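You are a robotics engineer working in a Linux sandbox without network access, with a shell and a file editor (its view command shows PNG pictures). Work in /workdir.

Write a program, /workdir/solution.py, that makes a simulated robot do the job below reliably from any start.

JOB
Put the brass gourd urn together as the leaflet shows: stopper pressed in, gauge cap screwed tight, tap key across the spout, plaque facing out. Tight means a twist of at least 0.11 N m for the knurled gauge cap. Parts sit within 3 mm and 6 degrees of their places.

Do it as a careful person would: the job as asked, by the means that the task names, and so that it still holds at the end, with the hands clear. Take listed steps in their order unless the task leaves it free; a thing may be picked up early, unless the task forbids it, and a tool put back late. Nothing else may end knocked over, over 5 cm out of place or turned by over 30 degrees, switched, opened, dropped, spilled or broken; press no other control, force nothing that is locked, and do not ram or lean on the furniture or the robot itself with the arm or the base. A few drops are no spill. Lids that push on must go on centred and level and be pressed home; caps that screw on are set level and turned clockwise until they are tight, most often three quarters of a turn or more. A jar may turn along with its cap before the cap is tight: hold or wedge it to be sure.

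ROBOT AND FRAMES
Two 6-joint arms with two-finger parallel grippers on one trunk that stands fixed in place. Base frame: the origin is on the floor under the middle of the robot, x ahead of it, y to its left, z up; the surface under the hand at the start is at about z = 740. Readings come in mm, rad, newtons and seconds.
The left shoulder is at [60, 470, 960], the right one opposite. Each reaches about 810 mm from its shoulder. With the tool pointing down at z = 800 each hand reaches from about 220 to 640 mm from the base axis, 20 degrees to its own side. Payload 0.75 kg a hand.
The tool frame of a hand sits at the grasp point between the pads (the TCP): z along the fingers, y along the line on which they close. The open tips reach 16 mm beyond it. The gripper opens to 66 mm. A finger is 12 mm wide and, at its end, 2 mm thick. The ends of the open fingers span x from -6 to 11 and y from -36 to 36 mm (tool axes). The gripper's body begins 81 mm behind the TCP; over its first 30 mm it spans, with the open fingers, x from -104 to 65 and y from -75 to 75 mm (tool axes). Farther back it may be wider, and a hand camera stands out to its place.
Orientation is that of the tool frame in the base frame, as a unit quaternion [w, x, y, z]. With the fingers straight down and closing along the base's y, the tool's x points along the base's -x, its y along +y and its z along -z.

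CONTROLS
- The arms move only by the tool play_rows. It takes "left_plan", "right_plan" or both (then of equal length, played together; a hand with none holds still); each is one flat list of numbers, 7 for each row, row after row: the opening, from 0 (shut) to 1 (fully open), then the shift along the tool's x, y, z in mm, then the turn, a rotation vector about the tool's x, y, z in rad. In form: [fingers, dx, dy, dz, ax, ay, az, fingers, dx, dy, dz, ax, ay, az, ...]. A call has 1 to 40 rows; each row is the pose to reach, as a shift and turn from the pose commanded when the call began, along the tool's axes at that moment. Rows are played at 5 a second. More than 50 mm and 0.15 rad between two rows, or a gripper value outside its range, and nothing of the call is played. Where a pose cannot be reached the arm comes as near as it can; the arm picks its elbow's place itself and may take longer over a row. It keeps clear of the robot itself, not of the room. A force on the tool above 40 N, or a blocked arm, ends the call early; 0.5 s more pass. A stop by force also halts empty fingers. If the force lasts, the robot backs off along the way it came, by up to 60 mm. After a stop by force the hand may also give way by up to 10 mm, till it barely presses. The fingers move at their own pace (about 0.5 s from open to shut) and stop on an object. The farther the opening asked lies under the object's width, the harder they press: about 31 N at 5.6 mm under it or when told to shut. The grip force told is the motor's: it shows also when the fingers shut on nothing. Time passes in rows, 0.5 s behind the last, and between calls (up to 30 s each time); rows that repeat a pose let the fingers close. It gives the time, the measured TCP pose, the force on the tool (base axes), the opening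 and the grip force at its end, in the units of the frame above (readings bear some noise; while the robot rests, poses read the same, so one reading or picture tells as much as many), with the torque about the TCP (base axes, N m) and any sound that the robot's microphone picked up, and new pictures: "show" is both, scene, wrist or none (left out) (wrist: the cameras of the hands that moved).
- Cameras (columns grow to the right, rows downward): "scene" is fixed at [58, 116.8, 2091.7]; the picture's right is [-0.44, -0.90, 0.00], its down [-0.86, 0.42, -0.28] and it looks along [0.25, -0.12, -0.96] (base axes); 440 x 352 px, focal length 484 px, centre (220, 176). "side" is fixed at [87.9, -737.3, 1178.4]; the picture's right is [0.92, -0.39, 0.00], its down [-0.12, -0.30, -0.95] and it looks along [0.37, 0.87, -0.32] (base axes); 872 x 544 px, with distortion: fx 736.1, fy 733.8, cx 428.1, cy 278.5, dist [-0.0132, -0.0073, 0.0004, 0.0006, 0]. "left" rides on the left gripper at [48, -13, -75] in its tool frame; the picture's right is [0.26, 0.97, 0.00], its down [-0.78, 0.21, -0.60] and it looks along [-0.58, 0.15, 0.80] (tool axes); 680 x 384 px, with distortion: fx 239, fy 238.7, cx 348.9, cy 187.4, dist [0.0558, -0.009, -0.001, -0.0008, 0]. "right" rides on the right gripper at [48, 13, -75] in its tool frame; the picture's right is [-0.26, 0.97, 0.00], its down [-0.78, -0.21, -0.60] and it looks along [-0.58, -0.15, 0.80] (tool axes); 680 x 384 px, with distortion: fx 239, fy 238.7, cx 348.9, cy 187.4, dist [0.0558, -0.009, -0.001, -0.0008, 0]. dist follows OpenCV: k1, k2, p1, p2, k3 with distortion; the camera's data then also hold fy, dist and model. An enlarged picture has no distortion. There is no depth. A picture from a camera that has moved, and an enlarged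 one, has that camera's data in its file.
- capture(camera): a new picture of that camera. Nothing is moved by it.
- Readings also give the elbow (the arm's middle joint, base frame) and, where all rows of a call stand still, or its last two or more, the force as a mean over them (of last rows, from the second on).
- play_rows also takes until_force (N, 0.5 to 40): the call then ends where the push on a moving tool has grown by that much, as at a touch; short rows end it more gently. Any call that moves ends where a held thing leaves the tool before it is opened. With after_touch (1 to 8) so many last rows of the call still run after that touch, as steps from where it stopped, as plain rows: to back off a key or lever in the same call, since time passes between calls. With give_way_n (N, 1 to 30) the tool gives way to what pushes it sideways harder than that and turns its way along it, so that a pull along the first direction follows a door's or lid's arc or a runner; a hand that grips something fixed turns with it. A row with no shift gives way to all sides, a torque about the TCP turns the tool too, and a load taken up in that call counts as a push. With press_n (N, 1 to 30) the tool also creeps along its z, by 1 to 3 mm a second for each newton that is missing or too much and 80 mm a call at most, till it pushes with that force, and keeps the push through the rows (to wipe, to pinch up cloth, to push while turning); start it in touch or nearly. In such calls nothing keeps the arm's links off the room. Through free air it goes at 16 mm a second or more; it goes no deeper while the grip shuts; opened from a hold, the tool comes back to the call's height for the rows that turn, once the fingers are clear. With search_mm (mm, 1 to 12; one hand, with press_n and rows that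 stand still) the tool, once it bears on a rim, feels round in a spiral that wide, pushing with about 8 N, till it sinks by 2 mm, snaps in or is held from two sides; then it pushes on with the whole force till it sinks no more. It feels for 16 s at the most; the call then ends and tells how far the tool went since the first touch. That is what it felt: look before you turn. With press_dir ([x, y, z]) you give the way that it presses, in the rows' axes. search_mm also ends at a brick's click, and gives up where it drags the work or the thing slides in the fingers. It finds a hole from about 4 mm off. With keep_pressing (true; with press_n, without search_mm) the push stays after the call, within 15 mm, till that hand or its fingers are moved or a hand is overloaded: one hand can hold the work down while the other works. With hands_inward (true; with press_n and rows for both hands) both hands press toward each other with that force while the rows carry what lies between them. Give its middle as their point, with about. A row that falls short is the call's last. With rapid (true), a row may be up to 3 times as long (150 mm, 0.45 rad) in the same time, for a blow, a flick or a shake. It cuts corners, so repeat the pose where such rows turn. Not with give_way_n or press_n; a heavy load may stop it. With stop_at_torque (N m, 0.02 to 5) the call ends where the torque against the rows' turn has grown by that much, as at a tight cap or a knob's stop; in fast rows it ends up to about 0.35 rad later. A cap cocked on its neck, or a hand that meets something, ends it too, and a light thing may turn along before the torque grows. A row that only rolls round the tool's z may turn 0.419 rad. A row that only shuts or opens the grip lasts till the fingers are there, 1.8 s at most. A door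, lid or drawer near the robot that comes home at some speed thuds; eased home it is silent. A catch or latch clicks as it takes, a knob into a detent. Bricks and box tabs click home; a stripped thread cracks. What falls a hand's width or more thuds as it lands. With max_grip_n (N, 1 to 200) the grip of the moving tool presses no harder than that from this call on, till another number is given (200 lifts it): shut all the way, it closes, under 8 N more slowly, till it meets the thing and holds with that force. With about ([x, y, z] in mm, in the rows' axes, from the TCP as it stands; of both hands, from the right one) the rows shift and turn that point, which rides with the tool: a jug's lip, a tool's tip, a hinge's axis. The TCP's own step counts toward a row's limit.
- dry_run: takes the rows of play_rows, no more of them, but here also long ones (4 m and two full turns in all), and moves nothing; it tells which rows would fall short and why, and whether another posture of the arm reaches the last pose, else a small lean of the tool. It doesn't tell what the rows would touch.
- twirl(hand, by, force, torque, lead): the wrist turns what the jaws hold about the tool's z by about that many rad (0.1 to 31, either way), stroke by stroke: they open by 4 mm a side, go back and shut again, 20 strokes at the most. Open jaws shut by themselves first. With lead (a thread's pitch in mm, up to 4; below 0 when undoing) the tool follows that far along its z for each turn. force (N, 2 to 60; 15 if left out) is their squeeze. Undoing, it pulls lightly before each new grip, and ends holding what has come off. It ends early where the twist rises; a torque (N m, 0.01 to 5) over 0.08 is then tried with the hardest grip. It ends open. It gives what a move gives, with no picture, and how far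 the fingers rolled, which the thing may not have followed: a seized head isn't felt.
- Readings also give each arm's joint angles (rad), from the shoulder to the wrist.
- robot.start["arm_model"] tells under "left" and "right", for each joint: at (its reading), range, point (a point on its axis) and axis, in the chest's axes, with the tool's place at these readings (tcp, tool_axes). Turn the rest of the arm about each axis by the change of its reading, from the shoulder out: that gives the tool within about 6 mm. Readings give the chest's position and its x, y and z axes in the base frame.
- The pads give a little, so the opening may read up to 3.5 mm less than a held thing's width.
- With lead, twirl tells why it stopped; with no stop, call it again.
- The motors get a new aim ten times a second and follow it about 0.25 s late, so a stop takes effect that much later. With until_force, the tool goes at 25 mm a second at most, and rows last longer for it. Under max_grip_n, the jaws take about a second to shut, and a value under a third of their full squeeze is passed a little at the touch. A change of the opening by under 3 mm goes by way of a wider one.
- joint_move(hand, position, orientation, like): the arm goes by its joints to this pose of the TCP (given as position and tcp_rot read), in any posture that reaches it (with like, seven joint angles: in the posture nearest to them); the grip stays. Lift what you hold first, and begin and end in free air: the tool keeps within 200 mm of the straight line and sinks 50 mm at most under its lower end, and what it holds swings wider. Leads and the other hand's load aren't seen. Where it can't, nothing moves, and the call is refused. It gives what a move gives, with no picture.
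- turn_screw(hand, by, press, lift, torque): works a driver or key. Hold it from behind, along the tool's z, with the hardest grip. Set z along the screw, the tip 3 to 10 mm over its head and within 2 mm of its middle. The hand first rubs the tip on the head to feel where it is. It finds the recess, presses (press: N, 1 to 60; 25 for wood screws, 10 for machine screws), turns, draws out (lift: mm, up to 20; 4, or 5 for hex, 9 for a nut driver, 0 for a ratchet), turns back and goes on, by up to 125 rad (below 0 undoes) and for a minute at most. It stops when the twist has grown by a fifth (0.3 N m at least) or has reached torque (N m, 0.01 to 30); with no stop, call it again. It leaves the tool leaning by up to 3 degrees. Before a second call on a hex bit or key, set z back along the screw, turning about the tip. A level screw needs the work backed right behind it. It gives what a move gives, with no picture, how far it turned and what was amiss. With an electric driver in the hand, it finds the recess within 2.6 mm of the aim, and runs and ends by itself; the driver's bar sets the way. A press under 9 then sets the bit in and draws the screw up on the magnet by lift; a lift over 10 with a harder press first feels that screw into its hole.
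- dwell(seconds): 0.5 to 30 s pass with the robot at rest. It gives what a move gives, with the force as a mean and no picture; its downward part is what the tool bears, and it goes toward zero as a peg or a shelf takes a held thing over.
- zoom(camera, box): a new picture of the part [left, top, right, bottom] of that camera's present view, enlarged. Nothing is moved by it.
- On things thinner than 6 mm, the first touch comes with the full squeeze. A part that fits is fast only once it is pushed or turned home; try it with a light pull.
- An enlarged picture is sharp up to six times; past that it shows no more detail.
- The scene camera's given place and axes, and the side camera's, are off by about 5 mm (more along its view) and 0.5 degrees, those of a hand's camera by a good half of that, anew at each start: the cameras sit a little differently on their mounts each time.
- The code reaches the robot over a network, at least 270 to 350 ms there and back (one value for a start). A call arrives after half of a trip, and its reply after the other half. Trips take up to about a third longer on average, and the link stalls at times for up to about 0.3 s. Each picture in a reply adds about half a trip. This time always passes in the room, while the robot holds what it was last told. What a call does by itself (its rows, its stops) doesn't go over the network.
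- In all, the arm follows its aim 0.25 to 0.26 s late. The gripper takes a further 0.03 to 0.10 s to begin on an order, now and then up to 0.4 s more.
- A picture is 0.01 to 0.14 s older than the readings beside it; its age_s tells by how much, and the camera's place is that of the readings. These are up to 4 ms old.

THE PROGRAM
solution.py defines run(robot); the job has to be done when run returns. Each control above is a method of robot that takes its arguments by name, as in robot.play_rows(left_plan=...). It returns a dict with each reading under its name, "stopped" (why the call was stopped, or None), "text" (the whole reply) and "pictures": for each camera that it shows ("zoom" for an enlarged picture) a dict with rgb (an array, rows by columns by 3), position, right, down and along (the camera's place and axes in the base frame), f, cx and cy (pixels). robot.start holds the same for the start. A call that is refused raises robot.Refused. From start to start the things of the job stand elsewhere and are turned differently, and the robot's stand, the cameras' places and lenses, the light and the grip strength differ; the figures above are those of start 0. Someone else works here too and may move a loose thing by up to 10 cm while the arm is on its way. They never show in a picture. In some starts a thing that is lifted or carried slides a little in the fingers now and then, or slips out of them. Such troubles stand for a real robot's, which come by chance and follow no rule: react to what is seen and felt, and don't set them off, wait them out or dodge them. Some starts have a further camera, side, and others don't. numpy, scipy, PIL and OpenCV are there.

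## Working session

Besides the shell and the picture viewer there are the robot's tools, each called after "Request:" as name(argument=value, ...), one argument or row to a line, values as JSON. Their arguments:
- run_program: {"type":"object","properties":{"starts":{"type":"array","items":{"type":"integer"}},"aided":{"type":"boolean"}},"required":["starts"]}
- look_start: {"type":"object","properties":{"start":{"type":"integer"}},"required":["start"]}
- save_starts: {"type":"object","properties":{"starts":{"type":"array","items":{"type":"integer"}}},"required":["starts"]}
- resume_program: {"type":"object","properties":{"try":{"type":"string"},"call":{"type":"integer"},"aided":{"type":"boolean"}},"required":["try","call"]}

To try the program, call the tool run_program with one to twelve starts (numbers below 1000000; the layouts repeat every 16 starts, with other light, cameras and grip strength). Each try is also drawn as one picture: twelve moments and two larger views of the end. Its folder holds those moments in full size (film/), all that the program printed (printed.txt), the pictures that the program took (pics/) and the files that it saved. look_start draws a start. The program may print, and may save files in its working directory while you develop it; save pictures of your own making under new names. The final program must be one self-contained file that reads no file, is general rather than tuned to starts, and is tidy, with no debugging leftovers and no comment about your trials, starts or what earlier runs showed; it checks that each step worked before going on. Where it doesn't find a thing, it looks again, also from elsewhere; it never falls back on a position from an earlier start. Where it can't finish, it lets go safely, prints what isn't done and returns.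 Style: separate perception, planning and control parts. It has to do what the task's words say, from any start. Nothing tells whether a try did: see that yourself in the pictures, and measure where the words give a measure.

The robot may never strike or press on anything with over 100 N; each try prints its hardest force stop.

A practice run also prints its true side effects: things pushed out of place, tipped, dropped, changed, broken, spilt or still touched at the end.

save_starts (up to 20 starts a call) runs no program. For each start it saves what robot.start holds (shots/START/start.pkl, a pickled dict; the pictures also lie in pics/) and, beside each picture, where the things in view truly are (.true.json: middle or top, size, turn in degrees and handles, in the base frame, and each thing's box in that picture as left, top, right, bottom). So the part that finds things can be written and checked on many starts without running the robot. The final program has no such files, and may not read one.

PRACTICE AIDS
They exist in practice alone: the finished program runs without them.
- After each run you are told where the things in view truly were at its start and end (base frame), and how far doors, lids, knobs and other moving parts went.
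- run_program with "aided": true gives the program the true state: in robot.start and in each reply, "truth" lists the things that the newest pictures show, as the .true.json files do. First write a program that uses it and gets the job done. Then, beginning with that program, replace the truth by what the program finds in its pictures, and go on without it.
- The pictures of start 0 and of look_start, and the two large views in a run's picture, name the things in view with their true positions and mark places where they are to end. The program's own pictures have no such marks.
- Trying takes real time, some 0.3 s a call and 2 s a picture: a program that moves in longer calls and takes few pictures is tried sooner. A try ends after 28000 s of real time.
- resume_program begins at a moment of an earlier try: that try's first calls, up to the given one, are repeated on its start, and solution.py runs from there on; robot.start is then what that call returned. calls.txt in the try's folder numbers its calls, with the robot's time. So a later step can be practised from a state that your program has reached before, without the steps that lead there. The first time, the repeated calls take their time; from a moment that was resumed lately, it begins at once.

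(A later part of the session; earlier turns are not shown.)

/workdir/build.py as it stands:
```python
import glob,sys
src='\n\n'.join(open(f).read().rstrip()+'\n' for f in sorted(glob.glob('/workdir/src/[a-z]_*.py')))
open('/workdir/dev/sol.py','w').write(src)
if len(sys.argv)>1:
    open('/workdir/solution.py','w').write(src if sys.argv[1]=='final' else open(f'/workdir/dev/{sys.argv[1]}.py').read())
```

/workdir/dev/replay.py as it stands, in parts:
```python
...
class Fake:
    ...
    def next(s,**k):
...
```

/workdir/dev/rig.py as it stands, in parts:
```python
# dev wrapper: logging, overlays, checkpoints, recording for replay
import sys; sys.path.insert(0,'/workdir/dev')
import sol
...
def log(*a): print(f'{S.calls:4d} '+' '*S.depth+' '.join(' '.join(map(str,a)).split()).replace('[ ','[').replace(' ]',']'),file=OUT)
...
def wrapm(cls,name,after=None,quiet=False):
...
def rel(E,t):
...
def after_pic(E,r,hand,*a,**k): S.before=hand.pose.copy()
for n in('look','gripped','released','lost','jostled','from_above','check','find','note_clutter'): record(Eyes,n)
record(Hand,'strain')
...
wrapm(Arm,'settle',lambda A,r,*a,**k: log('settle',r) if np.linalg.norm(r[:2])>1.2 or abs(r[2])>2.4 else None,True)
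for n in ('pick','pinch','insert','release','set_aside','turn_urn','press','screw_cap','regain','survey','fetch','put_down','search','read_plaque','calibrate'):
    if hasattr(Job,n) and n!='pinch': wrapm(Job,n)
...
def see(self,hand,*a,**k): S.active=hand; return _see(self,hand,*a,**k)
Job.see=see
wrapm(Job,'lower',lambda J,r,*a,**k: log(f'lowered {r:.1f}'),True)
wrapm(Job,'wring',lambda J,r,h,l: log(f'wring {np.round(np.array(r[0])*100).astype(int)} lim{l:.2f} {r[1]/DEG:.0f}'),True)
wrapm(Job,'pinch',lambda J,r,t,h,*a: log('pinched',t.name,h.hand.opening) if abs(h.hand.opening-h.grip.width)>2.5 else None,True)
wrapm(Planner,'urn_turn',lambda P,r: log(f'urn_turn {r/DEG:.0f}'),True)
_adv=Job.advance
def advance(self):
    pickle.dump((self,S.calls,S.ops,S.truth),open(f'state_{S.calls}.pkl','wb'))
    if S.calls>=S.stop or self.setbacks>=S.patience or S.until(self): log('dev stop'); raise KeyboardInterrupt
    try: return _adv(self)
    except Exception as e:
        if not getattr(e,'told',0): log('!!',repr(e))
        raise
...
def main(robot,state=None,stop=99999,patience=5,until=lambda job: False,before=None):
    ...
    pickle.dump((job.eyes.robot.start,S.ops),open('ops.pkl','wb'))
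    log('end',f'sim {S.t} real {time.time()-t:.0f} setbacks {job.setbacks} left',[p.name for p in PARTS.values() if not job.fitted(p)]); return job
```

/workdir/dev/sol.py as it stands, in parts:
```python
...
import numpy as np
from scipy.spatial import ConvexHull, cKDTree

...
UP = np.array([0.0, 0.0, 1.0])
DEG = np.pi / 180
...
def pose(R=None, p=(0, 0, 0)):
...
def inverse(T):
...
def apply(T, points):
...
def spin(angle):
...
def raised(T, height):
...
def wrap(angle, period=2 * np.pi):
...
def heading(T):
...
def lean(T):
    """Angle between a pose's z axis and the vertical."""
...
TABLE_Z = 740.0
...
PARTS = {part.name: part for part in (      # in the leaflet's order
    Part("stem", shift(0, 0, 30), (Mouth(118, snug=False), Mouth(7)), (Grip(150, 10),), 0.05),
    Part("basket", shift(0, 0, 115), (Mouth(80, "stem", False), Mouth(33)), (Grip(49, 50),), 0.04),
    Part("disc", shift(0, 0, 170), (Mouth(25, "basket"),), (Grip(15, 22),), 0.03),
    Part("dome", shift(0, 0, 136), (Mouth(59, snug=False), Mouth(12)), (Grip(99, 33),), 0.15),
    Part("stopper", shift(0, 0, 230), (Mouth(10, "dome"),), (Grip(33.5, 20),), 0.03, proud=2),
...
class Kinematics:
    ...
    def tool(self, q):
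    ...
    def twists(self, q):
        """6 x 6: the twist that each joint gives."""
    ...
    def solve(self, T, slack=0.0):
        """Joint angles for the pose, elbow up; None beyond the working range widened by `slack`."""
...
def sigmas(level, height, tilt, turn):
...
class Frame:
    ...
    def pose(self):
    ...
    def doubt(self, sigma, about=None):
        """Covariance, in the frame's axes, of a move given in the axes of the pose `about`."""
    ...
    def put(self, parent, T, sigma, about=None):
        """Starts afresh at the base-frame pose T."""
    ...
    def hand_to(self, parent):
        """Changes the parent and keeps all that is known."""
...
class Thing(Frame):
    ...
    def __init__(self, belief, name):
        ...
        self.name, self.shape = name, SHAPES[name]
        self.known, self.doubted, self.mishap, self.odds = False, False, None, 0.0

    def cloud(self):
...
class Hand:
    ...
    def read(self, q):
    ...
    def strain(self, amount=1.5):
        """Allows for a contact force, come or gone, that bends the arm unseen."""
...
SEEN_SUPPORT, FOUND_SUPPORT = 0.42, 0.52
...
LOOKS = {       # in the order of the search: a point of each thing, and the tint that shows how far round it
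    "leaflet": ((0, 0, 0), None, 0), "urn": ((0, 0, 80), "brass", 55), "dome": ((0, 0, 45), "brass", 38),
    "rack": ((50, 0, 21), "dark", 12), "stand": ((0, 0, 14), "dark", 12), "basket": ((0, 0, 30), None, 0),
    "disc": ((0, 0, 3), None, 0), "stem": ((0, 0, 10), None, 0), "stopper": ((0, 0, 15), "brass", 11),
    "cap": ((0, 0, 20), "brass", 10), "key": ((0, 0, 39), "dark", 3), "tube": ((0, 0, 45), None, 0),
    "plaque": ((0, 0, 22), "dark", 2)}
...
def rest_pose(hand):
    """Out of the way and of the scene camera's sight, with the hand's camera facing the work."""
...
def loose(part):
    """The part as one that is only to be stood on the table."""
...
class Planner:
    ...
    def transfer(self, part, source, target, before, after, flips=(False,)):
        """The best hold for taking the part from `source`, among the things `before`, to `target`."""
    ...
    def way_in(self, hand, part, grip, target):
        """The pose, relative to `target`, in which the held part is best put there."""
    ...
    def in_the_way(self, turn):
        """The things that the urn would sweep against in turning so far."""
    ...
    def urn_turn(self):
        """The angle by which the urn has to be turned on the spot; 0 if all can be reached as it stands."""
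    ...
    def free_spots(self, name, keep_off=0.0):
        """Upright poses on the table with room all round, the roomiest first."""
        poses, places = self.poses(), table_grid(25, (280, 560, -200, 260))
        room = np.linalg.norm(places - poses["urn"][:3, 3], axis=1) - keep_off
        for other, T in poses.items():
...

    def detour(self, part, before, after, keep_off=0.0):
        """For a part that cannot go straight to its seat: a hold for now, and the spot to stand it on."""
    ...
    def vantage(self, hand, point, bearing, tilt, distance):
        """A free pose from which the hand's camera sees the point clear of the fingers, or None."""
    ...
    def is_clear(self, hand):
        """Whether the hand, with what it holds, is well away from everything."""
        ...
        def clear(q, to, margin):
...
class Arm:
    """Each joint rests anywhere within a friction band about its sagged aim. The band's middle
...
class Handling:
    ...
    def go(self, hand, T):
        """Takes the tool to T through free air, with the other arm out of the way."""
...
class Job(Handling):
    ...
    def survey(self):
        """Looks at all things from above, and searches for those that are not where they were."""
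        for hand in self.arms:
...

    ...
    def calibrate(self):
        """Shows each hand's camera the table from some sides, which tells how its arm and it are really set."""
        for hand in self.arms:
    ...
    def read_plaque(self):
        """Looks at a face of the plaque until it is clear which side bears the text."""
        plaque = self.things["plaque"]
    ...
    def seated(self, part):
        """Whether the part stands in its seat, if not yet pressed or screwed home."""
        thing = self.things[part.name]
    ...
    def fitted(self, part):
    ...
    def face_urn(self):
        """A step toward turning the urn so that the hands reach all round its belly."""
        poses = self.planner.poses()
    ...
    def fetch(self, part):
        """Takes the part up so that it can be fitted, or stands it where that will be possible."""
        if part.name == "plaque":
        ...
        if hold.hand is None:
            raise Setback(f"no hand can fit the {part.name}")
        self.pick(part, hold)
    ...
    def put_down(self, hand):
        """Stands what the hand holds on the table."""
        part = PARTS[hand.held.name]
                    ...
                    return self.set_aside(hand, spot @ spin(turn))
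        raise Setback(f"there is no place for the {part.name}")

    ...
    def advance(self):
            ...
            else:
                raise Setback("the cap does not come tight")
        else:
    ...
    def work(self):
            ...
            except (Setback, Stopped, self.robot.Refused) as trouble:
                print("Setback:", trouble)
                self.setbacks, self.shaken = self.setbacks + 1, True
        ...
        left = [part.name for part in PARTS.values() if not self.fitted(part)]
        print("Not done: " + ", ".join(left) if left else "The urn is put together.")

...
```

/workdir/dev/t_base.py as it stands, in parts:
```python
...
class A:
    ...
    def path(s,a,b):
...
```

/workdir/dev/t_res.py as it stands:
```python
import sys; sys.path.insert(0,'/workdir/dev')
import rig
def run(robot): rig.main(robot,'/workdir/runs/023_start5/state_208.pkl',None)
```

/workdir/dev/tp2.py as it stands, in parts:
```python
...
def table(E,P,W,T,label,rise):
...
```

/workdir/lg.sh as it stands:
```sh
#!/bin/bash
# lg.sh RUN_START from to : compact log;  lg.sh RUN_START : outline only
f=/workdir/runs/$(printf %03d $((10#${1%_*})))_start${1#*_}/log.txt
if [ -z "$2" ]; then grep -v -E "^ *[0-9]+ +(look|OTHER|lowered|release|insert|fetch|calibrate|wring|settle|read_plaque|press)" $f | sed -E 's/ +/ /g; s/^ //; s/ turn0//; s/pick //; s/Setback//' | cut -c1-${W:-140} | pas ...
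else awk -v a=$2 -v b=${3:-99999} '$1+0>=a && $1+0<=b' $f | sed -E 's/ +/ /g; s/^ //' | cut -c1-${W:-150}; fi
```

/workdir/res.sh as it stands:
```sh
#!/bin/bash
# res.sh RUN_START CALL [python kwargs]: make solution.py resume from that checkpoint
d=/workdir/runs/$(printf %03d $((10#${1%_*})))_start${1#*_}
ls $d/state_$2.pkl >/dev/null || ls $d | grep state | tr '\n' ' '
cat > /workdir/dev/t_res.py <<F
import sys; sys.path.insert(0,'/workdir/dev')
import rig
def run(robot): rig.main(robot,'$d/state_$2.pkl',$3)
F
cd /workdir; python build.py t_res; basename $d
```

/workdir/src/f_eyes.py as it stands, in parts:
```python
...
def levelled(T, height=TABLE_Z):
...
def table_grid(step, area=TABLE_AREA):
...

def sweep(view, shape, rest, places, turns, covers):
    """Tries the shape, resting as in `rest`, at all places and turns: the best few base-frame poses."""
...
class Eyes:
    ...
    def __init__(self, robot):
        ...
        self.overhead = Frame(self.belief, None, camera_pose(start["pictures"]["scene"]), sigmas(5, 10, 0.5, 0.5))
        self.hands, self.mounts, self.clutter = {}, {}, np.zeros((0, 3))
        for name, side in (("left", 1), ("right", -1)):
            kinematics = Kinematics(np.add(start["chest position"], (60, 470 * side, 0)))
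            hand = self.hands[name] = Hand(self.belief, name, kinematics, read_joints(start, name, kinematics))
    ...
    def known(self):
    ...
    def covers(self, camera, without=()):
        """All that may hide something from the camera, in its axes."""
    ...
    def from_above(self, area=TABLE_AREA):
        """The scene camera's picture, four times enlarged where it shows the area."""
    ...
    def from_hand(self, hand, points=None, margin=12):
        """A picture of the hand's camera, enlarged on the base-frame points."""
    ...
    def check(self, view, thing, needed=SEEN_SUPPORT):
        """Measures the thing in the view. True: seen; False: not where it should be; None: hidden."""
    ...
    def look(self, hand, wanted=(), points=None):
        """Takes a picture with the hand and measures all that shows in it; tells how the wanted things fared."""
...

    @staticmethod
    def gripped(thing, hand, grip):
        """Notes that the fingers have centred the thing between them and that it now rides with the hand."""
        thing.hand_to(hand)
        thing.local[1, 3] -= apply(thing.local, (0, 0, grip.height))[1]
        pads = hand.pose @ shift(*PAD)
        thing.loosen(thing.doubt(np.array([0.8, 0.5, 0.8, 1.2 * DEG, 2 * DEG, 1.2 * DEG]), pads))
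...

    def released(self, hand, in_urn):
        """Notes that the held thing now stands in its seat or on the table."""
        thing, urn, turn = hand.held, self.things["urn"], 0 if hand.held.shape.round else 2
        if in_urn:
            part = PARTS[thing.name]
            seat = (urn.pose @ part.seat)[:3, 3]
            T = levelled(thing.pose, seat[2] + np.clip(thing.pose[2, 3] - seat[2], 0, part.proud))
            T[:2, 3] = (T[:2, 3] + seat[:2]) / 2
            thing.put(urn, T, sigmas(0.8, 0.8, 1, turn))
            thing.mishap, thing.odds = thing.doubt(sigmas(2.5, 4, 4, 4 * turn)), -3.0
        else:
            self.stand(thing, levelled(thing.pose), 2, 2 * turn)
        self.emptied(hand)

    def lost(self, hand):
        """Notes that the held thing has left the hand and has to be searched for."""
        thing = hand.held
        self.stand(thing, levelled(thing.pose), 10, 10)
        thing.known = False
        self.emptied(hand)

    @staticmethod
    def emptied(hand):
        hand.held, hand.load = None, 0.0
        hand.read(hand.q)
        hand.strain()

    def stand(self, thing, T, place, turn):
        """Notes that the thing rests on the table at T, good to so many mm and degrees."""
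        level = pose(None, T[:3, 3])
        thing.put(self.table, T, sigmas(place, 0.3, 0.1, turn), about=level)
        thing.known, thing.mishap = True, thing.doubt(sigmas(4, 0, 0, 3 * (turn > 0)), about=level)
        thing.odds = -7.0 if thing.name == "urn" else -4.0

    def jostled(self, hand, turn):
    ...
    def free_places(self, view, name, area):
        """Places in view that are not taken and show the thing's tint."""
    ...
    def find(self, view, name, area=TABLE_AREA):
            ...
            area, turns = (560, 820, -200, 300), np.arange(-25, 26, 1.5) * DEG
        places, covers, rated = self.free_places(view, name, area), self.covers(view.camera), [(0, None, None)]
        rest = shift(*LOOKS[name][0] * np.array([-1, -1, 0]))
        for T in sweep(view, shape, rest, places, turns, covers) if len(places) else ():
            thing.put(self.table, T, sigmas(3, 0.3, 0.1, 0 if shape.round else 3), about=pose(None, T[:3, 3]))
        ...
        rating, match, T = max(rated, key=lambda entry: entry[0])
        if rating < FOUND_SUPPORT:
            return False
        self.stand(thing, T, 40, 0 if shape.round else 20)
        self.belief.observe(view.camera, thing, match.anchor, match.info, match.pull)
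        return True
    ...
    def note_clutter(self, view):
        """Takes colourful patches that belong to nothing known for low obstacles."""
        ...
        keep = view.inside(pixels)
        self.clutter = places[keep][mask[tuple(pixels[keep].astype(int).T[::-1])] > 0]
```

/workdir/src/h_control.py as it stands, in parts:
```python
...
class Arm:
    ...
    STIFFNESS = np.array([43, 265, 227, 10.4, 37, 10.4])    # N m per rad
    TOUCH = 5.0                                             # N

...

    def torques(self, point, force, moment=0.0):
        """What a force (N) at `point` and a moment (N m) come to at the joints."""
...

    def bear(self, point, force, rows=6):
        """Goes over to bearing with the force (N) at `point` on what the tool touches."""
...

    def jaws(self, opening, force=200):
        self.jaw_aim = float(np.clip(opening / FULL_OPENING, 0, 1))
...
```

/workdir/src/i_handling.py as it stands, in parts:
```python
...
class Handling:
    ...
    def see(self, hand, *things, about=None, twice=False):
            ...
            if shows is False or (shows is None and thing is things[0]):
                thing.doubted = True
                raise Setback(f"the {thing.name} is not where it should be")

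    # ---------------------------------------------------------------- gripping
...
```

View /tmp/m.png

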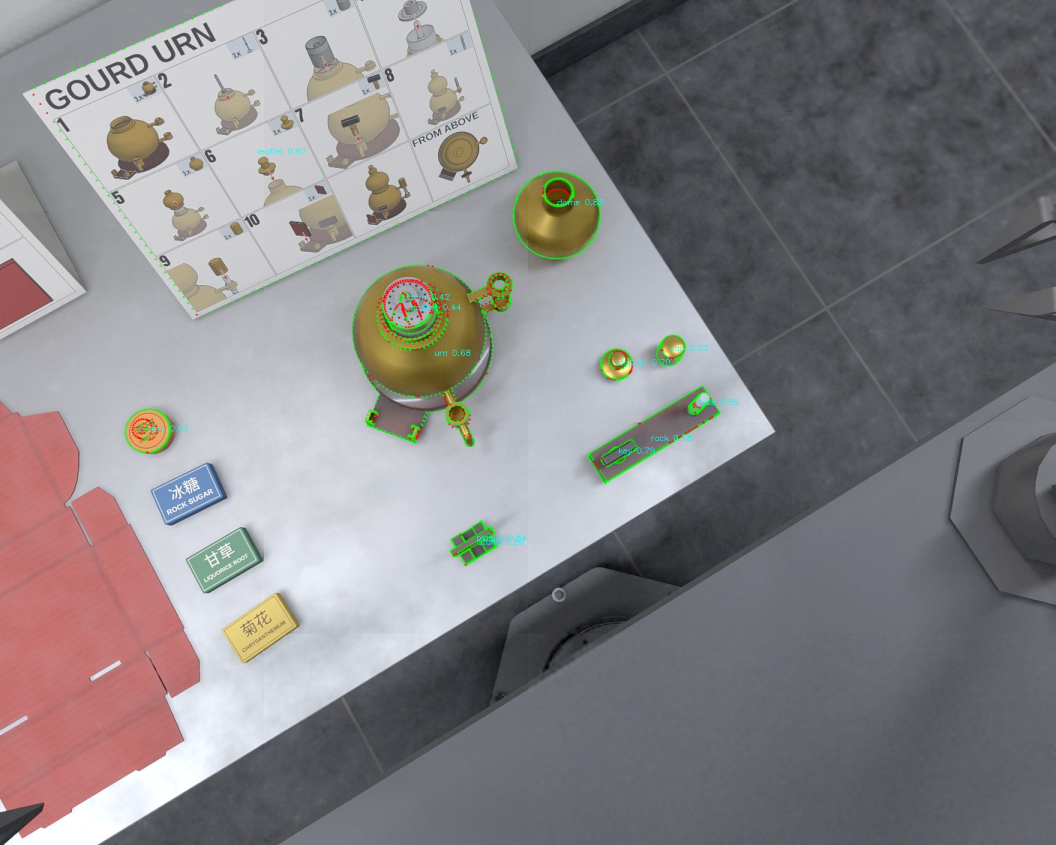

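```bash
cd /workdir && cat > sub.py <<'F'
def sub(f,a,b):
    f='/workdir/src/'+{n[0]:n for n in __import__('os').listdir('/workdir/src') if n.endswith('.py')}[f] if len(f)==1 else f
    s=open(f).read(); assert s.count(a)==1,(f,a,s.count(a)); open(f,'w').write(s.replace(a,b))
def between(f,a,z,b):
    f='/workdir/src/'+{n[0]:n for n in __import__('os').listdir('/workdir/src') if n.endswith('.py')}[f] if len(f)==1 else f
    s=open(f).read(); assert s.count(a)==1,(f,a,s.count(a)); i=s.index(a); j=s.index(z,i+1) if z else len(s); open(f,'w').write(s[:i]+b+s[j:])
F
cat > src/j_job.py <<'F'
# ======================================================================
# The job: what to do next, from what is seen
# ======================================================================

MOST_SETBACKS, MOST_TRIES = 30, 8


class GiveUp(Exception):
    """The job cannot be finished."""


class Job(Handling):
    def __init__(self, robot):
        super().__init__(robot)
        self.troubles = Setback, Stopped, robot.Refused
        self.setbacks, self.shaken = 0, False
        self.started = self.calibrated = False
        self.turn_left = None               # how far the urn still has to be turned
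        self.snapped, self.done = False, []
        self.tries = dict.fromkeys(PARTS, 0)

    # ---------------------------------------------------------------- taking stock

    def begin(self):
        for hand, arm in self.arms.items():
            up = hand.kinematics.solve(raised(hand.pose, max(1060 - hand.pose[2, 3], 0)), slack=0.1)
            arm.travel([q for q in (up, hand.kinematics.solve(rest_pose(hand))) if q is not None])
            arm.reset_aim()
        self.started = True

    def survey(self):
        """Looks at all things from above, and searches for those that are not where they were."""
        for hand in self.arms:
            self.rest(hand)
        view = self.eyes.from_above()
        for name in LOOKS:
            thing = self.things[name]
            if thing in self.eyes.known() and not isinstance(thing.parent, Hand) and thing.parent is not self.urn:
                shows = self.eyes.check(view, thing)
                if thing.parent is self.eyes.table or thing.doubts:
                    thing.known = (bool(shows) or shows is None and not thing.doubts) and thing.doubts < 2
        missing = [name for name in LOOKS if not self.things[name].known and not self.eyes.find_again(view, name)]
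        self.eyes.note_clutter(view)
        if "urn" in missing and len(self.done) < 4 or self.urn.doubts:
            self.turn_left, self.urn.doubts = None, 0
        for name in missing:
            self.search(name)

    def search(self, name):
        """Looks for a thing with the hands' cameras, beginning where it was last seen."""
        last = self.things[name].pose[:2, 3]
        for spot in sorted(table_grid(150, (330, 660, -250, 360)), key=lambda spot: np.linalg.norm(spot[:2] - last)):
            for hand in self.arms:
                toward = spot - hand.kinematics.shoulder
                T = self.planner.vantage(hand, spot, np.arctan2(toward[1], toward[0]), 25 * DEG, 380)
                if T is not None:
                    self.go(hand, T)
                    if self.eyes.find(self.eyes.from_hand(hand), name, around(spot, 130)):
                        return
        raise GiveUp(f"the {name} is nowhere to be seen")

    def calibrate(self):
        """Shows each hand's camera the table from some sides, which tells how its arm and it are really set."""
        for hand in self.arms:
            self.eyes.look(hand)
            middle = self.urn.pose[:3, 3] + 70 * UP
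            for turn, tilt in ((-25, 42), (25, 18)):
                toward = middle - hand.kinematics.shoulder
                T = self.planner.vantage(hand, middle, np.arctan2(toward[1], toward[0]) + turn * DEG, tilt * DEG, 330)
                if T is not None:
                    self.go(hand, T)
                    self.eyes.look(hand)
        self.calibrated = True

    def read_plaque(self):
        """Looks at a face of the plaque until it is clear which side bears the text."""
        plaque = self.things["plaque"]
        normal = heading(plaque.pose) + np.pi / 2
        for aside, tilt, hand, face in itertools.product((35, -35, 55, -55, 0), (25, 10, 40), self.arms, (0, np.pi)):
            if self.eyes.lettering >= 1:
                return
            T = self.planner.vantage(hand, apply(plaque.pose, (0, 0, 24)), normal + face + aside * DEG, tilt * DEG, 170)
            if T is not None:
                self.go(hand, T)
                self.see(hand, plaque)

    def inspect(self, part):
        """Measures a part in its seat afresh, from several sides. One that does not show has to be searched for."""
        thing, sightings = self.things[part.name], []
        self.eyes.seat(thing, thing.pose, sure=False)
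        top = apply(self.seat(part), (0, 0, thing.shape.high[2]))
        for (turn, tilt), hand in itertools.product(((0, 45), (30, 30), (-30, 30), (0, 15), (60, 20), (-60, 20)), self.arms):
            toward = top - hand.kinematics.shoulder
            T = self.planner.vantage(hand, top, np.arctan2(toward[1], toward[0]) + turn * DEG, tilt * DEG, 190)
            if T is not None and len(sightings) < 3:
                self.go(hand, T)
                if self.eyes.look(hand, [self.urn], self.urn.cloud()) == [False]:
                    self.urn.doubts += 1
                    raise Setback("the urn is not where it should be")
                sightings += [shows for shows in self.eyes.look(hand, [thing], thing.cloud()) if shows is not None]
        if sum(sightings) <= len(sightings) / 2:
            self.eyes.mislaid(thing)
        thing.doubts = 0

    def free_hands(self):
        """After a setback: finds out what the hands still hold, and takes them clear."""
        for hand, arm in self.arms.items():
            arm.wait()
            if hand.held is self.urn or hand.held and hand.opening < hand.grip.width - 7:
                arm.jaws(hand.grip.opening)
                self.eyes.lost(hand)
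            elif not hand.held and arm.jaw_aim == 0:
                arm.jaws(hand.opening + 16)
            hand.strain()
        for hand in self.arms:
            for _ in range(7):
                if self.planner.is_clear(hand):
                    break
                self.lift(hand, 25)

    def seated(self, part):
        """Whether the part stands in its seat, if not yet pressed or screwed home."""
        thing = self.things[part.name]
        off = inverse(part.seat) @ thing.local
        middle = apply(off, thing.shape.centre) - thing.shape.centre
        turn = 0 if thing.shape.round else wrap(heading(off), np.pi if part.name == "key" else 2 * np.pi)
        return (thing.parent is self.urn and np.linalg.norm(middle[:2]) < 2.4 and middle[2] < part.proud + 2
                and np.hypot(lean(off), turn) < 4.8 * DEG)

    # ---------------------------------------------------------------- steps

    def face_urn(self):
        """A step toward turning the urn so that the hands reach all round its belly."""
        poses = self.planner.poses()
        for name in self.planner.in_the_way(self.turn_left):
            if name in PARTS:
                after = {**poses, "urn": poses["urn"] @ spin(self.turn_left)}
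                _, hold, spot = self.planner.detour(PARTS[name], after, after, keep_off=140)
                if hold.hand:
                    self.pick(PARTS[name], hold)
                    return self.set_aside(hold.hand, spot)
        try:
            self.turn_urn(self.turn_left)
        finally:
            self.turn_left -= wrap(heading(self.urn.pose) - heading(poses["urn"]))

    def fetch(self, part):
        """Takes the part up so that it can be fitted, or stands it where that will be possible."""
        self.tries[part.name] += 1
        if self.tries[part.name] > MOST_TRIES:
            raise GiveUp(f"the {part.name} cannot be fitted")
        if part.name == "plaque":
            self.read_plaque()
        poses = self.planner.poses()
        hold = self.planner.transfer(part, poses[part.name], self.seat(part), poses, poses)
        if hold.quality < 0.35 and self.tries[part.name] < MOST_TRIES - 2:
            quality, first, spot = self.planner.detour(part, poses, poses)
            if quality > hold.quality + 0.1:
                self.pick(part, first)
                return self.set_aside(first.hand, spot)
        if hold.hand is None:
            raise Setback(f"no hand can fit the {part.name}")
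        self.pick(part, hold)

    def fit(self, hand, part):
        self.arms[hand].heard = ""
        self.insert(hand, part)
        if part.name == "stopper":
            self.snapped = self.press(hand)
        self.release(hand, in_urn=True)

    def finish(self, part):
        """Checks a part that has been put in, and screws it home if it is the cap. One that is amiss is fitted anew."""
        thing = self.things[part.name]
        if thing.doubts or not self.seated(part):
            self.inspect(part)
        if not thing.known:
            return
        if not self.seated(part) or part.name == "stopper" and not self.snapped and self.height_of(part) > 0.8:
            self.fetch(part)
        elif part.name != "cap" or self.screw_cap():
            self.done.append(part.name)
            thing.mishap = None
        elif self.height_of(part) > part.proud - 0.7:
            self.fetch(part)
        else:
            raise Setback("the cap does not come tight")

    def put_down(self, hand):
        """Stands what the hand holds on the table."""
        part = PARTS[hand.held.name]
        for spot in self.planner.free_spots(part.name):
            for turn in [0] if hand.held.shape.round else np.arange(8) * np.pi / 4:
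                if self.planner.way_in(hand, loose(part), hand.grip, spot @ spin(turn)) is not None:
                    return self.set_aside(hand, spot @ spin(turn))
        raise Setback(f"there is no place for the {part.name}")

    def advance(self):
        """Does the next step."""
        part, holder = list(PARTS.values())[len(self.done)], next((hand for hand in self.arms if hand.held), None)
        if not self.started:
            self.begin()
        elif self.shaken:
            self.free_hands()
            self.survey()
            self.shaken = False
        elif not all(thing.known for thing in self.things.values()):
            self.survey()
        elif not self.calibrated:
            self.calibrate()
        elif self.turn_left is None:
            self.turn_left = self.planner.urn_turn() if "dome" not in self.done else 0.0
        elif holder and (abs(self.turn_left) > 6 * DEG or holder.held.name != part.name
                         or self.planner.way_in(holder, part, holder.grip, self.seat(part)) is None):
            self.put_down(holder)
        elif holder:
            self.fit(holder, part)
        elif self.things[part.name].parent is self.urn:
            self.finish(part)
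        elif abs(self.turn_left) > 6 * DEG:
            self.face_urn()
        else:
            self.fetch(part)

    def leave(self):
        """Stands down what the hands may hold, and takes them away."""
        for _ in range(3):
            try:
                if self.shaken:
                    self.free_hands()
                for hand in sorted(self.arms, key=lambda hand: not hand.held):
                    if hand.held:
                        self.put_down(hand)
                    self.rest(hand)
                return
            except self.troubles:
                self.shaken = True

    def work(self):
        while len(self.done) < len(PARTS) and self.setbacks < MOST_SETBACKS:
            try:
                self.advance()
            except self.troubles as trouble:
                print("Setback:", trouble)
                self.setbacks, self.shaken, self.planner.whim = self.setbacks + 1, True, 0.25
            except GiveUp as reason:
                print("Giving up:", reason)
                break
        self.leave()
        left = [name for name in PARTS if name not in self.done]
        print("Not done: " + ", ".join(left) if left else "The urn is put together.")


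def run(robot):
    Job(robot).work()
F
python - <<'F'
import sys; sys.path.insert(0,'/workdir')
from sub import *
sub('d','self.known, self.doubted, self.mishap, self.odds = False, False, None, 0.0','self.known, self.doubts, self.mishap, self.odds = False, 0, None, 0.0')
sub('i','''                thing.doubted = True
                raise Setback(f"the {thing.name} is not where it should be")
''','''                thing.doubts += 1
                raise Setback(f"the {thing.name} is not where it should be")
''')
sub('i','''            thing.doubted = True
            raise Setback(f"the fingers missed''','''            thing.doubts += 1
            raise Setback(f"the fingers missed''')
sub('h','''    def jaws(self, opening, force=200):''','''    def wait(self):
        self.take(self.robot.dwell(seconds=0.6))

    def jaws(self, opening, force=200):''')
between('f','    def released(self, hand, in_urn):','    @staticmethod\n    def emptied','''    def released(self, hand, in_urn):
        """Notes that the held thing now stands in its seat or on the table."""
        thing = hand.held
        if in_urn:
            self.seat(thing, thing.pose)
        else:
            self.stand(thing, levelled(thing.pose), 2, 0 if thing.shape.round else 4)
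        self.emptied(hand)

    def lost(self, hand):
        """Notes that the held thing has left the hand: for its seat if it was over it, else for the table."""
        thing, urn = hand.held, self.things["urn"]
        if thing.name in PARTS and np.linalg.norm((urn.pose @ PARTS[thing.name].seat - thing.pose)[:2, 3]) < 15:
            self.seat(thing, thing.pose)
            thing.doubts = 1
        else:
            self.mislaid(thing)
        self.emptied(hand)

    def mislaid(self, thing):
        self.stand(thing, levelled(thing.pose), 10, 10)
        thing.known = False

    def seat(self, thing, T, sure=True):
        """Notes that the part has come from the pose T to rest in its seat, or about there."""
        urn, part, turn = self.things["urn"], PARTS[thing.name], 0 if thing.shape.round else 2
        seat = (urn.pose @ part.seat)[:3, 3]
        T = levelled(T, seat[2] + np.clip(T[2, 3] - seat[2], 0, part.proud))
        T[:2, 3] = seat[:2] + np.clip((T[:2, 3] - seat[:2]) / 2, -1, 1)
        thing.put(urn, T, sigmas(0.8, 0.8 + part.proud / 3, 1, turn))
        thing.mishap = thing.doubt(sigmas(2.5, 4, 4, 4 * turn) if sure else sigmas(3, part.mouths[-1].height / 2, 5, 8 * turn))
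        thing.odds = -4.0

''')
sub('f','''        thing.hand_to(hand)
        thing.local[1, 3]''','''        thing.hand_to(hand)
        thing.doubts = 0
        thing.local[1, 3]''')
sub('f','''        thing.known, thing.mishap = True, thing.doubt(sigmas(4, 0, 0, 3 * (turn > 0)), about=level)
''','''        thing.known, thing.doubts, thing.mishap = True, 0, thing.doubt(sigmas(4, 0, 0, 3 * (turn > 0)), about=level)
''')
sub('f','''def sweep(view,''','''def around(point, reach):
    return point[0] - reach, point[0] + reach, point[1] - reach, point[1] + reach


def sweep(view,''')
sub('f','''        places, covers, rated = self.free_places(view, name, area), self.covers(view.camera), [(0, None, None)]
''','''        places, covers, rated = self.free_places(view, name, area), self.covers(view.camera), [(0, None, None)]
        last = thing.pose
''')
sub('f','''        if rating < FOUND_SUPPORT:
            return False
''','''        if rating < FOUND_SUPPORT:
            thing.put(self.table, last, sigmas(10, 0.3, 0.1, 10))
            return False
''')
sub('f','''    @staticmethod
    def stow(''','''    def find_again(self, view, name):
        """Searches first round the place where the thing was last seen, then all over."""
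        last = self.things[name].pose[:3, 3]
        return bool(last.any()) and self.find(view, name, around(last, 135)) or self.find(view, name)

    @staticmethod
    def stow(''')
sub('g','''        poses, places = self.poses(), table_grid(25, (280, 560, -200, 260))
''','''        poses, places = self.poses(), table_grid(20, (260, 600, -260, 280))
        stands = Delaunay(self.eyes.ground)
        places = places[stands.find_simplex(places[:, :2]) >= 0]
''')
sub('a','import ConvexHull, cKDTree','import ConvexHull, Delaunay, cKDTree')
sub('f','''        self.hands, self.mounts, self.clutter = {}, {}, np.zeros((0, 3))
''','''        self.hands, self.mounts, self.clutter = {}, {}, np.zeros((0, 3))
        self.ground = np.zeros((0, 2))      # places that are known to be on the table
''')
sub('f','''        self.clutter = places[keep][mask[tuple(pixels[keep].astype(int).T[::-1])] > 0]''','''        self.clutter = places[keep][mask[tuple(pixels[keep].astype(int).T[::-1])] > 0]
        points = np.vstack([thing.cloud() for thing in self.known()])
        self.ground = np.vstack([self.ground, points[points[:, 2] < TABLE_Z + 8, :2][::5]])''')
r='/workdir/dev/rig.py'
sub(r,"'regain','survey'","'free_hands','inspect','leave','survey'")
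sub(r,"[p.name for p in PARTS.values() if not job.fitted(p)]","[p for p in PARTS if p not in job.done]")
sub(r,"'lost','jostled'","'lost','mislaid','seat','jostled'")
sub(r,"""wrapm(Job,'lower',lambda J,r,*a,**k: log(f'lowered {r:.1f}'),True)
""","""wrapm(Job,'lower',lambda J,r,*a,**k: log(f'lowered {r:.1f}'),True)
_sink=Arm.sink
def sink(A,point,goal):
    tr=[]; f=lambda: tr.append(f'{(apply(A.hand.pose,point)-goal)[2]:.0f}:{A.borne(point):.1f}'); f()
    def slide(*a,**k): Arm.slide(A,*a,**k); f()
    A.slide=slide
    try: _sink(A,point,goal)
    finally: del A.slide; log('sink',*tr)
Arm.sink=sink
wrapm(Job,'finish',lambda J,r,p: log('DONE',p.name,rel(J.eyes,J.things[p.name])) if p.name in J.done else None,True)
""")
sub('/workdir/lg.sh','(look|OTHER|','(look|sink|OTHER|')
F
python build.py t_run && python -c "
import sys; sys.path.insert(0,'dev'); import rig"
```

```text
(no output)
```

Request:
run_program(
  starts=[2,7],
  aided=true,
)

```text
start 2: the program ran to its end; ended at 463 s after 355 calls; force stops 0; side effects: ur stem is still touched; picture: runs/035_start2/film.png
truly, at the start (base frame, mm): brass gourd urn middle [469.0, 20.0, 814.0], turned -63.0 degrees; riser stem middle [564.0, 232.0, 822.0], turned 3.0 degrees; herb basket middle [462.0, 226.0, 767.0], turned 177.0 degrees; spreader disc middle [351.0, 220.0, 748.0], turned 112.0 degrees; brass dome middle [446.0, -210.0, 792.0], turned 112.0 degrees; tap key middle [284.0, -125.0, 767.0], turned -90.0 degrees; sight tube middle [284.0, -225.0, 789.0], turned 90.0 degrees; red tea plaque middle [284.0, 60.0, 766.0], turned -90.0 degrees; brass stopper middle [277.0, -14.0, 759.0], turned -156.0 degrees; knurled gauge cap middle [350.0, -164.0, 758.0], turned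 -78.0 degrees; yellow packet middle [324.0, 305.0, 749.0], turned -86.0 degrees; green packet middle [409.0, 305.0, 749.0], turned -90.0 degrees; blue packet middle [494.0, 305.0, 749.0], turned -94.0 degrees; red gift box right front ear middle [339.0, 404.0, 741.0], turned to -0.0 degrees (shut 90.0, open 0.0); orange tin middle [579.0, 310.0, 749.0], turned -90.0 degrees; red gift box right side middle [434.0, 404.0, 741.0], turned to 0.0 degrees (shut 90.0, open 0.0)
truly, at the end (base frame, mm): brass gourd urn middle [469.0, 20.0, 814.0], turned -63.0 degrees; riser stem middle [493.0, 42.0, 976.0], turned -39.0 degrees; herb basket middle [462.0, 226.0, 767.0], turned 177.0 degrees; spreader disc middle [351.0, 220.0, 748.0], turned 112.0 degrees; brass dome middle [446.0, -210.0, 792.0], turned 112.0 degrees; tap key middle [284.0, -125.0, 767.0], turned -90.0 degrees; sight tube middle [284.0, -225.0, 789.0], turned 90.0 degrees; red tea plaque middle [284.0, 60.0, 766.0], turned -90.0 degrees; brass stopper middle [277.0, -14.0, 759.0], turned -156.0 degrees; knurled gauge cap middle [350.0, -164.0, 758.0], turned -78.0 degrees; gourd urn leaflet middle [749.0, 15.0, 873.0], turned -82.0 degrees; blue packet middle [494.0, 305.0, 749.0], turned -94.0 degrees; green packet middle [409.0, 305.0, 749.0], turned -90.0 degrees; orange tin middle [579.0, 310.0, 749.0], turned -90.0 degrees; yellow packet middle [324.0, 305.0, 749.0], turned -86.0 degrees
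truly, parts that move: red gift box right front ear turns from 90 (shut) to 0 (open) degrees: -0 at the start, -0 to -0 on the way, -0 at the end; red gift box right side turns from 90 (shut) to 0 (open) degrees: 0 at the start, 0 to 0 on the way, 0 at the end; red gift box inner wall turns from 90 (shut) to 0 (open) degrees: -0 at the start, -0 to -0 on the way, -0 at the end; red gift box wall top turns from 90 (shut) to 0 (open) degrees: -0 at the start, -0 to -0 on the way, -0 at the end; red gift box front wall turns from 90 (shut) to 0 (open) degrees: -0 at the start, -0 to -0 on the way, -0 at the end; red gift box right back ear turns from 90 (shut) to 0 (open) degrees: 0 at the start, 0 to 0 on the way, 0 at the end; red gift box right lid wing turns from 90 (shut) to 0 (open) degrees: 0 at the start, 0 to 0 on the way, 0 at the end
Setback: the stem does not go in
Setback: the stem does not go in
Setback: the stem does not go in
Setback: the stem does not go in
Setback: the stem does not go in

start 7: the program ran to its end; ended at 413 s after 310 calls; force stops 0; side effects: ur stem is still touched; picture: runs/035_start7/film.png
truly, at the start (base frame, mm): brass gourd urn middle [526.0, -9.0, 814.0], turned -96.0 degrees; riser stem middle [573.0, 168.0, 822.0], turned -2.0 degrees; herb basket middle [462.0, 191.0, 767.0], turned -115.0 degrees; spreader disc middle [324.0, -17.0, 748.0], turned 169.0 degrees; brass dome middle [603.0, -209.0, 792.0], turned 119.0 degrees; tap key middle [334.0, -125.0, 767.0], turned -90.0 degrees; sight tube middle [334.0, -225.0, 789.0], turned 90.0 degrees; red tea plaque middle [334.0, 60.0, 766.0], turned -90.0 degrees; brass stopper middle [424.0, -182.0, 759.0], turned 65.0 degrees; knurled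 gauge cap middle [405.0, -242.0, 758.0], turned -121.0 degrees; yellow packet middle [374.0, 305.0, 749.0], turned -86.0 degrees; green packet middle [459.0, 305.0, 749.0], turned -90.0 degrees; blue packet middle [544.0, 305.0, 749.0], turned -94.0 degrees; red gift box right front ear middle [389.0, 404.0, 741.0], turned to -0.0 degrees (shut 90.0, open 0.0); red gift box right side middle [484.0, 404.0, 741.0], turned to 0.0 degrees (shut 90.0, open 0.0); orange tin middle [629.0, 310.0, 749.0], turned -90.0 degrees
truly, at the end (base frame, mm): brass gourd urn middle [526.0, -9.0, 814.0], turned -96.0 degrees; riser stem middle [557.0, -4.0, 978.0], turned -93.0 degrees; herb basket middle [462.0, 191.0, 767.0], turned -115.0 degrees; spreader disc middle [324.0, -17.0, 748.0], turned 169.0 degrees; brass dome middle [603.0, -209.0, 792.0], turned 119.0 degrees; tap key middle [334.0, -125.0, 767.0], turned -90.0 degrees; sight tube middle [334.0, -225.0, 789.0], turned 90.0 degrees; red tea plaque middle [334.0, 60.0, 766.0], turned -90.0 degrees; brass stopper middle [424.0, -182.0, 759.0], turned 65.0 degrees; knurled gauge cap middle [405.0, -242.0, 758.0], turned -121.0 degrees; gourd urn leaflet middle [802.0, -7.0, 873.0], turned -94.0 degrees; blue packet middle [544.0, 305.0, 749.0], turned -94.0 degrees; orange tin middle [629.0, 310.0, 749.0], turned -90.0 degrees; green packet middle [459.0, 305.0, 749.0], turned -90.0 degrees
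truly, parts that move: red gift box right front ear turns from 90 (shut) to 0 (open) degrees: -0 at the start, -0 to -0 on the way, -0 at the end; red gift box right side turns from 90 (shut) to 0 (open) degrees: 0 at the start, 0 to 0 on the way, 0 at the end; red gift box inner wall turns from 90 (shut) to 0 (open) degrees: -0 at the start, -0 to -0 on the way, -0 at the end; red gift box wall top turns from 90 (shut) to 0 (open) degrees: -0 at the start, -0 to -0 on the way, -0 at the end; red gift box front wall turns from 90 (shut) to 0 (open) degrees: -0 at the start, -0 to -0 on the way, -0 at the end; red gift box right back ear turns from 90 (shut) to 0 (open) degrees: 0 at the start, 0 to 0 on the way, 0 at the end; red gift box right lid wing turns from 90 (shut) to 0 (open) degrees: 0 at the start, 0 to 0 on the way, 0 at the end
Setback: the stem does not go in
Setback: the left hand does not reach
Setback: the stem is not where it should be
Setback: the left hand does not reach
Setback: the stem does not go in
```

```bash
cd /workdir && grep sink runs/035_start2/log.txt | head -8;  grep sink runs/035_start7/log.txt | head -8
```

```text
  55  sink 11:21.7
  63  sink 11:19.9
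  72  sink 11:20.7
  85  sink 11:12.6
  96  sink 11:14.7
 124  sink 10:8.0
 130  sink 12:8.5
 147  sink 11:-11.0 9:9.0
  61  sink 12:11.5
  71  sink 11:-0.0 8:11.8
  93  sink 12:3.0 9:8.4
 108  sink 11:8.9
 116  sink 11:-5.1 5:3.1 -1:11.7
 118  sink 24:11.8
 172   sink 13:-4.6 7:2.1 2:2.3 2:6.7
 248  sink 8:7.7
```

```bash
cd /workdir && python - <<'F'
import sys; sys.path.insert(0,'/workdir')
from sub import *
between('h','    def torques(self, point','    def bear(','''    def torques(self, point, force):
        """What a force (N) at `point` comes to at the joints (N m)."""
        place = apply(self.kinematics.tool(self.hand.q), point)
        return self.kinematics.twists(self.hand.q).T @ np.append(force, np.cross(place, force)) / 1000

    def borne(self, point):
        """The upward force at `point`, by how far the joints give way beyond their friction."""
        q, aimed = self.hand.q, self.kinematics.solve(self.aim, slack=0.3)
        if aimed is None:
            return 0.0
        give = self.torques(point, UP) / self.STIFFNESS
        weights = give / (self.BAND ** 2 + self.SCATTER ** 2 + 4e-3 ** 2)
        return weights @ (q - aimed - self.offset(q) - np.sign(give) * self.friction[:, 1]) / (weights @ give)

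''')
sub('h','TOUCH = 5.0 ','TOUCH = 3.5 ')
F
./res.sh 35_2 46 patience=2; ls runs/035_start2 | grep state | tr '\n' ' '
```

```text
state_0.pkl state_116.pkl state_165.pkl state_17.pkl state_183.pkl state_229.pkl state_247.pkl state_29.pkl state_292.pkl state_310.pkl state_355.pkl state_4.pkl state_49.pkl state_98.pkl 035_start2
state_0.pkl state_116.pkl state_165.pkl state_17.pkl state_183.pkl state_229.pkl state_247.pkl state_29.pkl state_292.pkl state_310.pkl state_355.pkl state_4.pkl state_49.pkl state_98.pkl ls: cannot access '/workdir/runs/035_start2/state_46.pkl': No such file or directory
```

```bash
cd /workdir && ./res.sh 35_2 49 patience=2
```

```text
035_start2
```

Request:
resume_program(
  try="035_start2",
  call=49,
  aided=true,
)

```text
start 2: the program ran to its end; ended at 1355 s after 729 calls; force stops 0; side effects: none; picture: runs/036_start2/film.png
truly, at the start (base frame, mm): brass gourd urn middle [469.0, 20.0, 814.0], turned -63.0 degrees; riser stem middle [564.0, 232.0, 822.0], turned 3.0 degrees; herb basket middle [462.0, 226.0, 767.0], turned 177.0 degrees; spreader disc middle [351.0, 220.0, 748.0], turned 112.0 degrees; brass dome middle [446.0, -210.0, 792.0], turned 112.0 degrees; tap key middle [284.0, -125.0, 767.0], turned -90.0 degrees; sight tube middle [284.0, -225.0, 789.0], turned 90.0 degrees; red tea plaque middle [284.0, 60.0, 766.0], turned -90.0 degrees; brass stopper middle [277.0, -14.0, 759.0], turned -156.0 degrees; knurled gauge cap middle [350.0, -164.0, 758.0], turned -78.0 degrees; yellow packet middle [324.0, 305.0, 749.0], turned -86.0 degrees; green packet middle [409.0, 305.0, 749.0], turned -90.0 degrees; blue packet middle [494.0, 305.0, 749.0], turned -94.0 degrees; red gift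 box right front ear middle [339.0, 404.0, 741.0], turned to -0.0 degrees (shut 90.0, open 0.0); orange tin middle [579.0, 310.0, 749.0], turned -90.0 degrees; red gift box right side middle [434.0, 404.0, 741.0], turned to 0.0 degrees (shut 90.0, open 0.0)
truly, at the end (base frame, mm): brass gourd urn middle [454.0, 11.0, 814.0], turned -80.0 degrees; riser stem middle [481.0, 20.0, 852.0], turned -66.0 degrees; herb basket middle [481.0, 20.0, 882.0], turned 99.0 degrees; spreader disc middle [481.0, 20.0, 918.0], turned -167.0 degrees; brass dome middle [481.0, 22.0, 928.0], turned 140.0 degrees; tap key middle [385.0, 5.0, 807.0], turned -79.0 degrees; sight tube middle [496.0, -73.0, 835.0], turned -161.0 degrees; red tea plaque middle [399.0, 78.0, 774.0], turned -125.0 degrees; brass stopper middle [481.0, 22.0, 990.0], turned 122.0 degrees; knurled gauge cap middle [497.0, -73.0, 869.0], turned -148.0 degrees; red gift box right front ear middle [339.0, 404.0, 741.0], turned to -0.0 degrees (shut 90.0, open 0.0); red gift box inner wall middle [285.0, 530.0, 741.0], turned to -0.0 degrees (shut 90.0, open 0.0); red gift box wall top middle [313.0, 530.0, 741.0], turned to -0.0 degrees (shut 90.0, open 0.0); red gift box front wall middle [341.0, 530.0, 741.0], turned to -0.0 degrees (shut 90.0, open 0.0); yellow packet middle [324.0, 305.0, 749.0], turned -86.0 degrees; red gift box right side middle [434.0, 404.0, 741.0], turned to 0.0 degrees (shut 90.0, open 0.0)
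truly, parts that move: red gift box right front ear turns from 90 (shut) to 0 (open) degrees: -0 at the start, -0 to -0 on the way, -0 at the end; red gift box right side turns from 90 (shut) to 0 (open) degrees: 0 at the start, 0 to 0 on the way, 0 at the end; red gift box inner wall turns from 90 (shut) to 0 (open) degrees: -0 at the start, -0 to -0 on the way, -0 at the end; red gift box wall top turns from 90 (shut) to 0 (open) degrees: -0 at the start, -0 to -0 on the way, -0 at the end; red gift box front wall turns from 90 (shut) to 0 (open) degrees: -0 at the start, -0 to -0 on the way, -0 at the end; red gift box right back ear turns from 90 (shut) to 0 (open) degrees: 0 at the start, 0 to 0 on the way, 0 at the end; red gift box right lid wing turns from 90 (shut) to 0 (open) degrees: 0 at the start, 0 to 0 on the way, 0 at the end
The urn is put together.
```

```bash
cd /workdir && ./lg.sh 36_2; grep sink runs/036_start2/log.txt | cut -c1-100| sed -E 's/ +/ /g; s/sink //' | paste -s -d'|'
```

```text
104 DONE stem seat[-0.4 -0.2 1.][0 0] e[-0.2 -0.5 1.5]|104 basket left q1.00 tilt28|163 DONE basket seat[1.4 0.4 0.][0 0] e[-0.3 0.5 0.5]|163 disc left q0.96 tilt28|205 DONE disc seat[1.4 0.6 0.2][0 0] e[0.8 -0.4 0.7]|205 dome right q0.85 tilt45|266 DONE dome seat[-1.3 0.2 0.4][0 0] e[0.2 1. 0.4]|266 stopper left q0.97 tilt32|271 plaque turned round|297 EXTRA {'heard': 'snap'}|303 DONE stopper seat[-0.7 0.1 0.5][0 0] e[0.4 0.1 -0.2]|303 key right q1.00 tilt28|342 DONE key seat[-0.1 -0.4 0.3][0 -1 0] e[-0.7 -0.8 0.5]|342 tube right q1.00 tilt28|384 DONE tube seat[-0.8 0.9 -0.2][0 -1] e[0.4 -0.4 -0.3]|384 cap right q1.00 tilt28|444 screw_cap|737 DONE cap seat[-0.1 0.1 0.8][0 0] e[0.1 0.1 0.1]|737 plaque left q0.50 tilt53|776 DONE plaque seat[-0.7 0.3 0.9][0 0 0]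 e[0.9 2.8 -0.2]|776 leave|778 end sim 1355.2 real 1354 setbacks 0 left []
 61 10:-3.1 8:-4.6 1:-4.9| 65 24:-5.3 13:-5.2 7:-4.4 -2:-4.3| 70 24:-4.7 17:-4.4 10:-4.8 6:-5.2 1:-4.5| 75 24:-5.2 15:-3.9 9:-3.7 7:-4.7 -1:-3.9| 79 17:-4.2 5:-2.7 2:-3.1 1:-2.8| 81 6:-3.1 -1:-3.2| 94 11:-1.5 6:-2.0 -0:-2.1| 99 3:-2.1 2:0.4 2:-0.1 2:0.9 2:1.0| 128 11:-4.0 8:-4.5 -1:-4.2| 134 27:-4.6 21:-3.7 12:-4.0 3:-3.8 -2:-2.7| 137 4:-2.9 -6:-2.5| 149 10:-2.1 5:-2.7 1:-2.5| 153 21:-2.8 14:-2.4 6:-1.9 -4:0.1| 158 4:-0.3 3:0.2 3:-0.3 3:1.3 3:0.7| 191 10:-1.0 5:-1.7 1:-2.1| 194 14:-2.3 6:-1.7 1:-1.9| 200 9:-2.0 8:-1.9 3:-0.9 3:0.1 3:0.5 3:0.1| 235 10:-2.5 4:-3.0 -1:-2.6| 240 28:-2.7 17:-2.7 6:-2.1 -5:-2.1| 243 2:-2.3 -4:-2.5| 254 11:-3.1 2:-1.6 -3:-1.1| 260 5:-1.2 3:2.0 3:3.4 3:3.1 3:2.2| 295 11:-3.1 2:-1.1 -2:-1.0| 297 2:-1.1 1:-0.5| 330 12:-1.5 5:-1.1 -1:-1.0| 332 9:-1.0 0:-1.4| 337 9:-1.3 3:-1.4 3:-0.5 3:-1.0 3:0.1| 363 10:-4.5 6:-3.1 1:-1.9 1:-1.7| 367 24:-2.3 17:-2.1 6:0.3 -1:-0.1| 371 24:-0.4 13:1.5 8:-1.5 -1:-1.2| 373 6:-1.5 1:0.9| 379 9:0.8 3:-0.4 2:-0.5 2:1.0 2:1.8 2:0.3| 413 12:-0.6 7:-2.1 0:-1.6| 416 9:-1.9 2:-1.4 -0:-1.5| 434 10:-0.7 6:-1.6 1:-2.4 1:-1.9| 439 3:-2.2 2:-2.6 2:-1.6 2:-1.1 2:-1.1| 765 10:-0.3 5:-0.7 1:-0.0| 771 13:-0.2 5:-0.6 3:-0.8 3:-0.3 3:-0.2 3:0.8
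```

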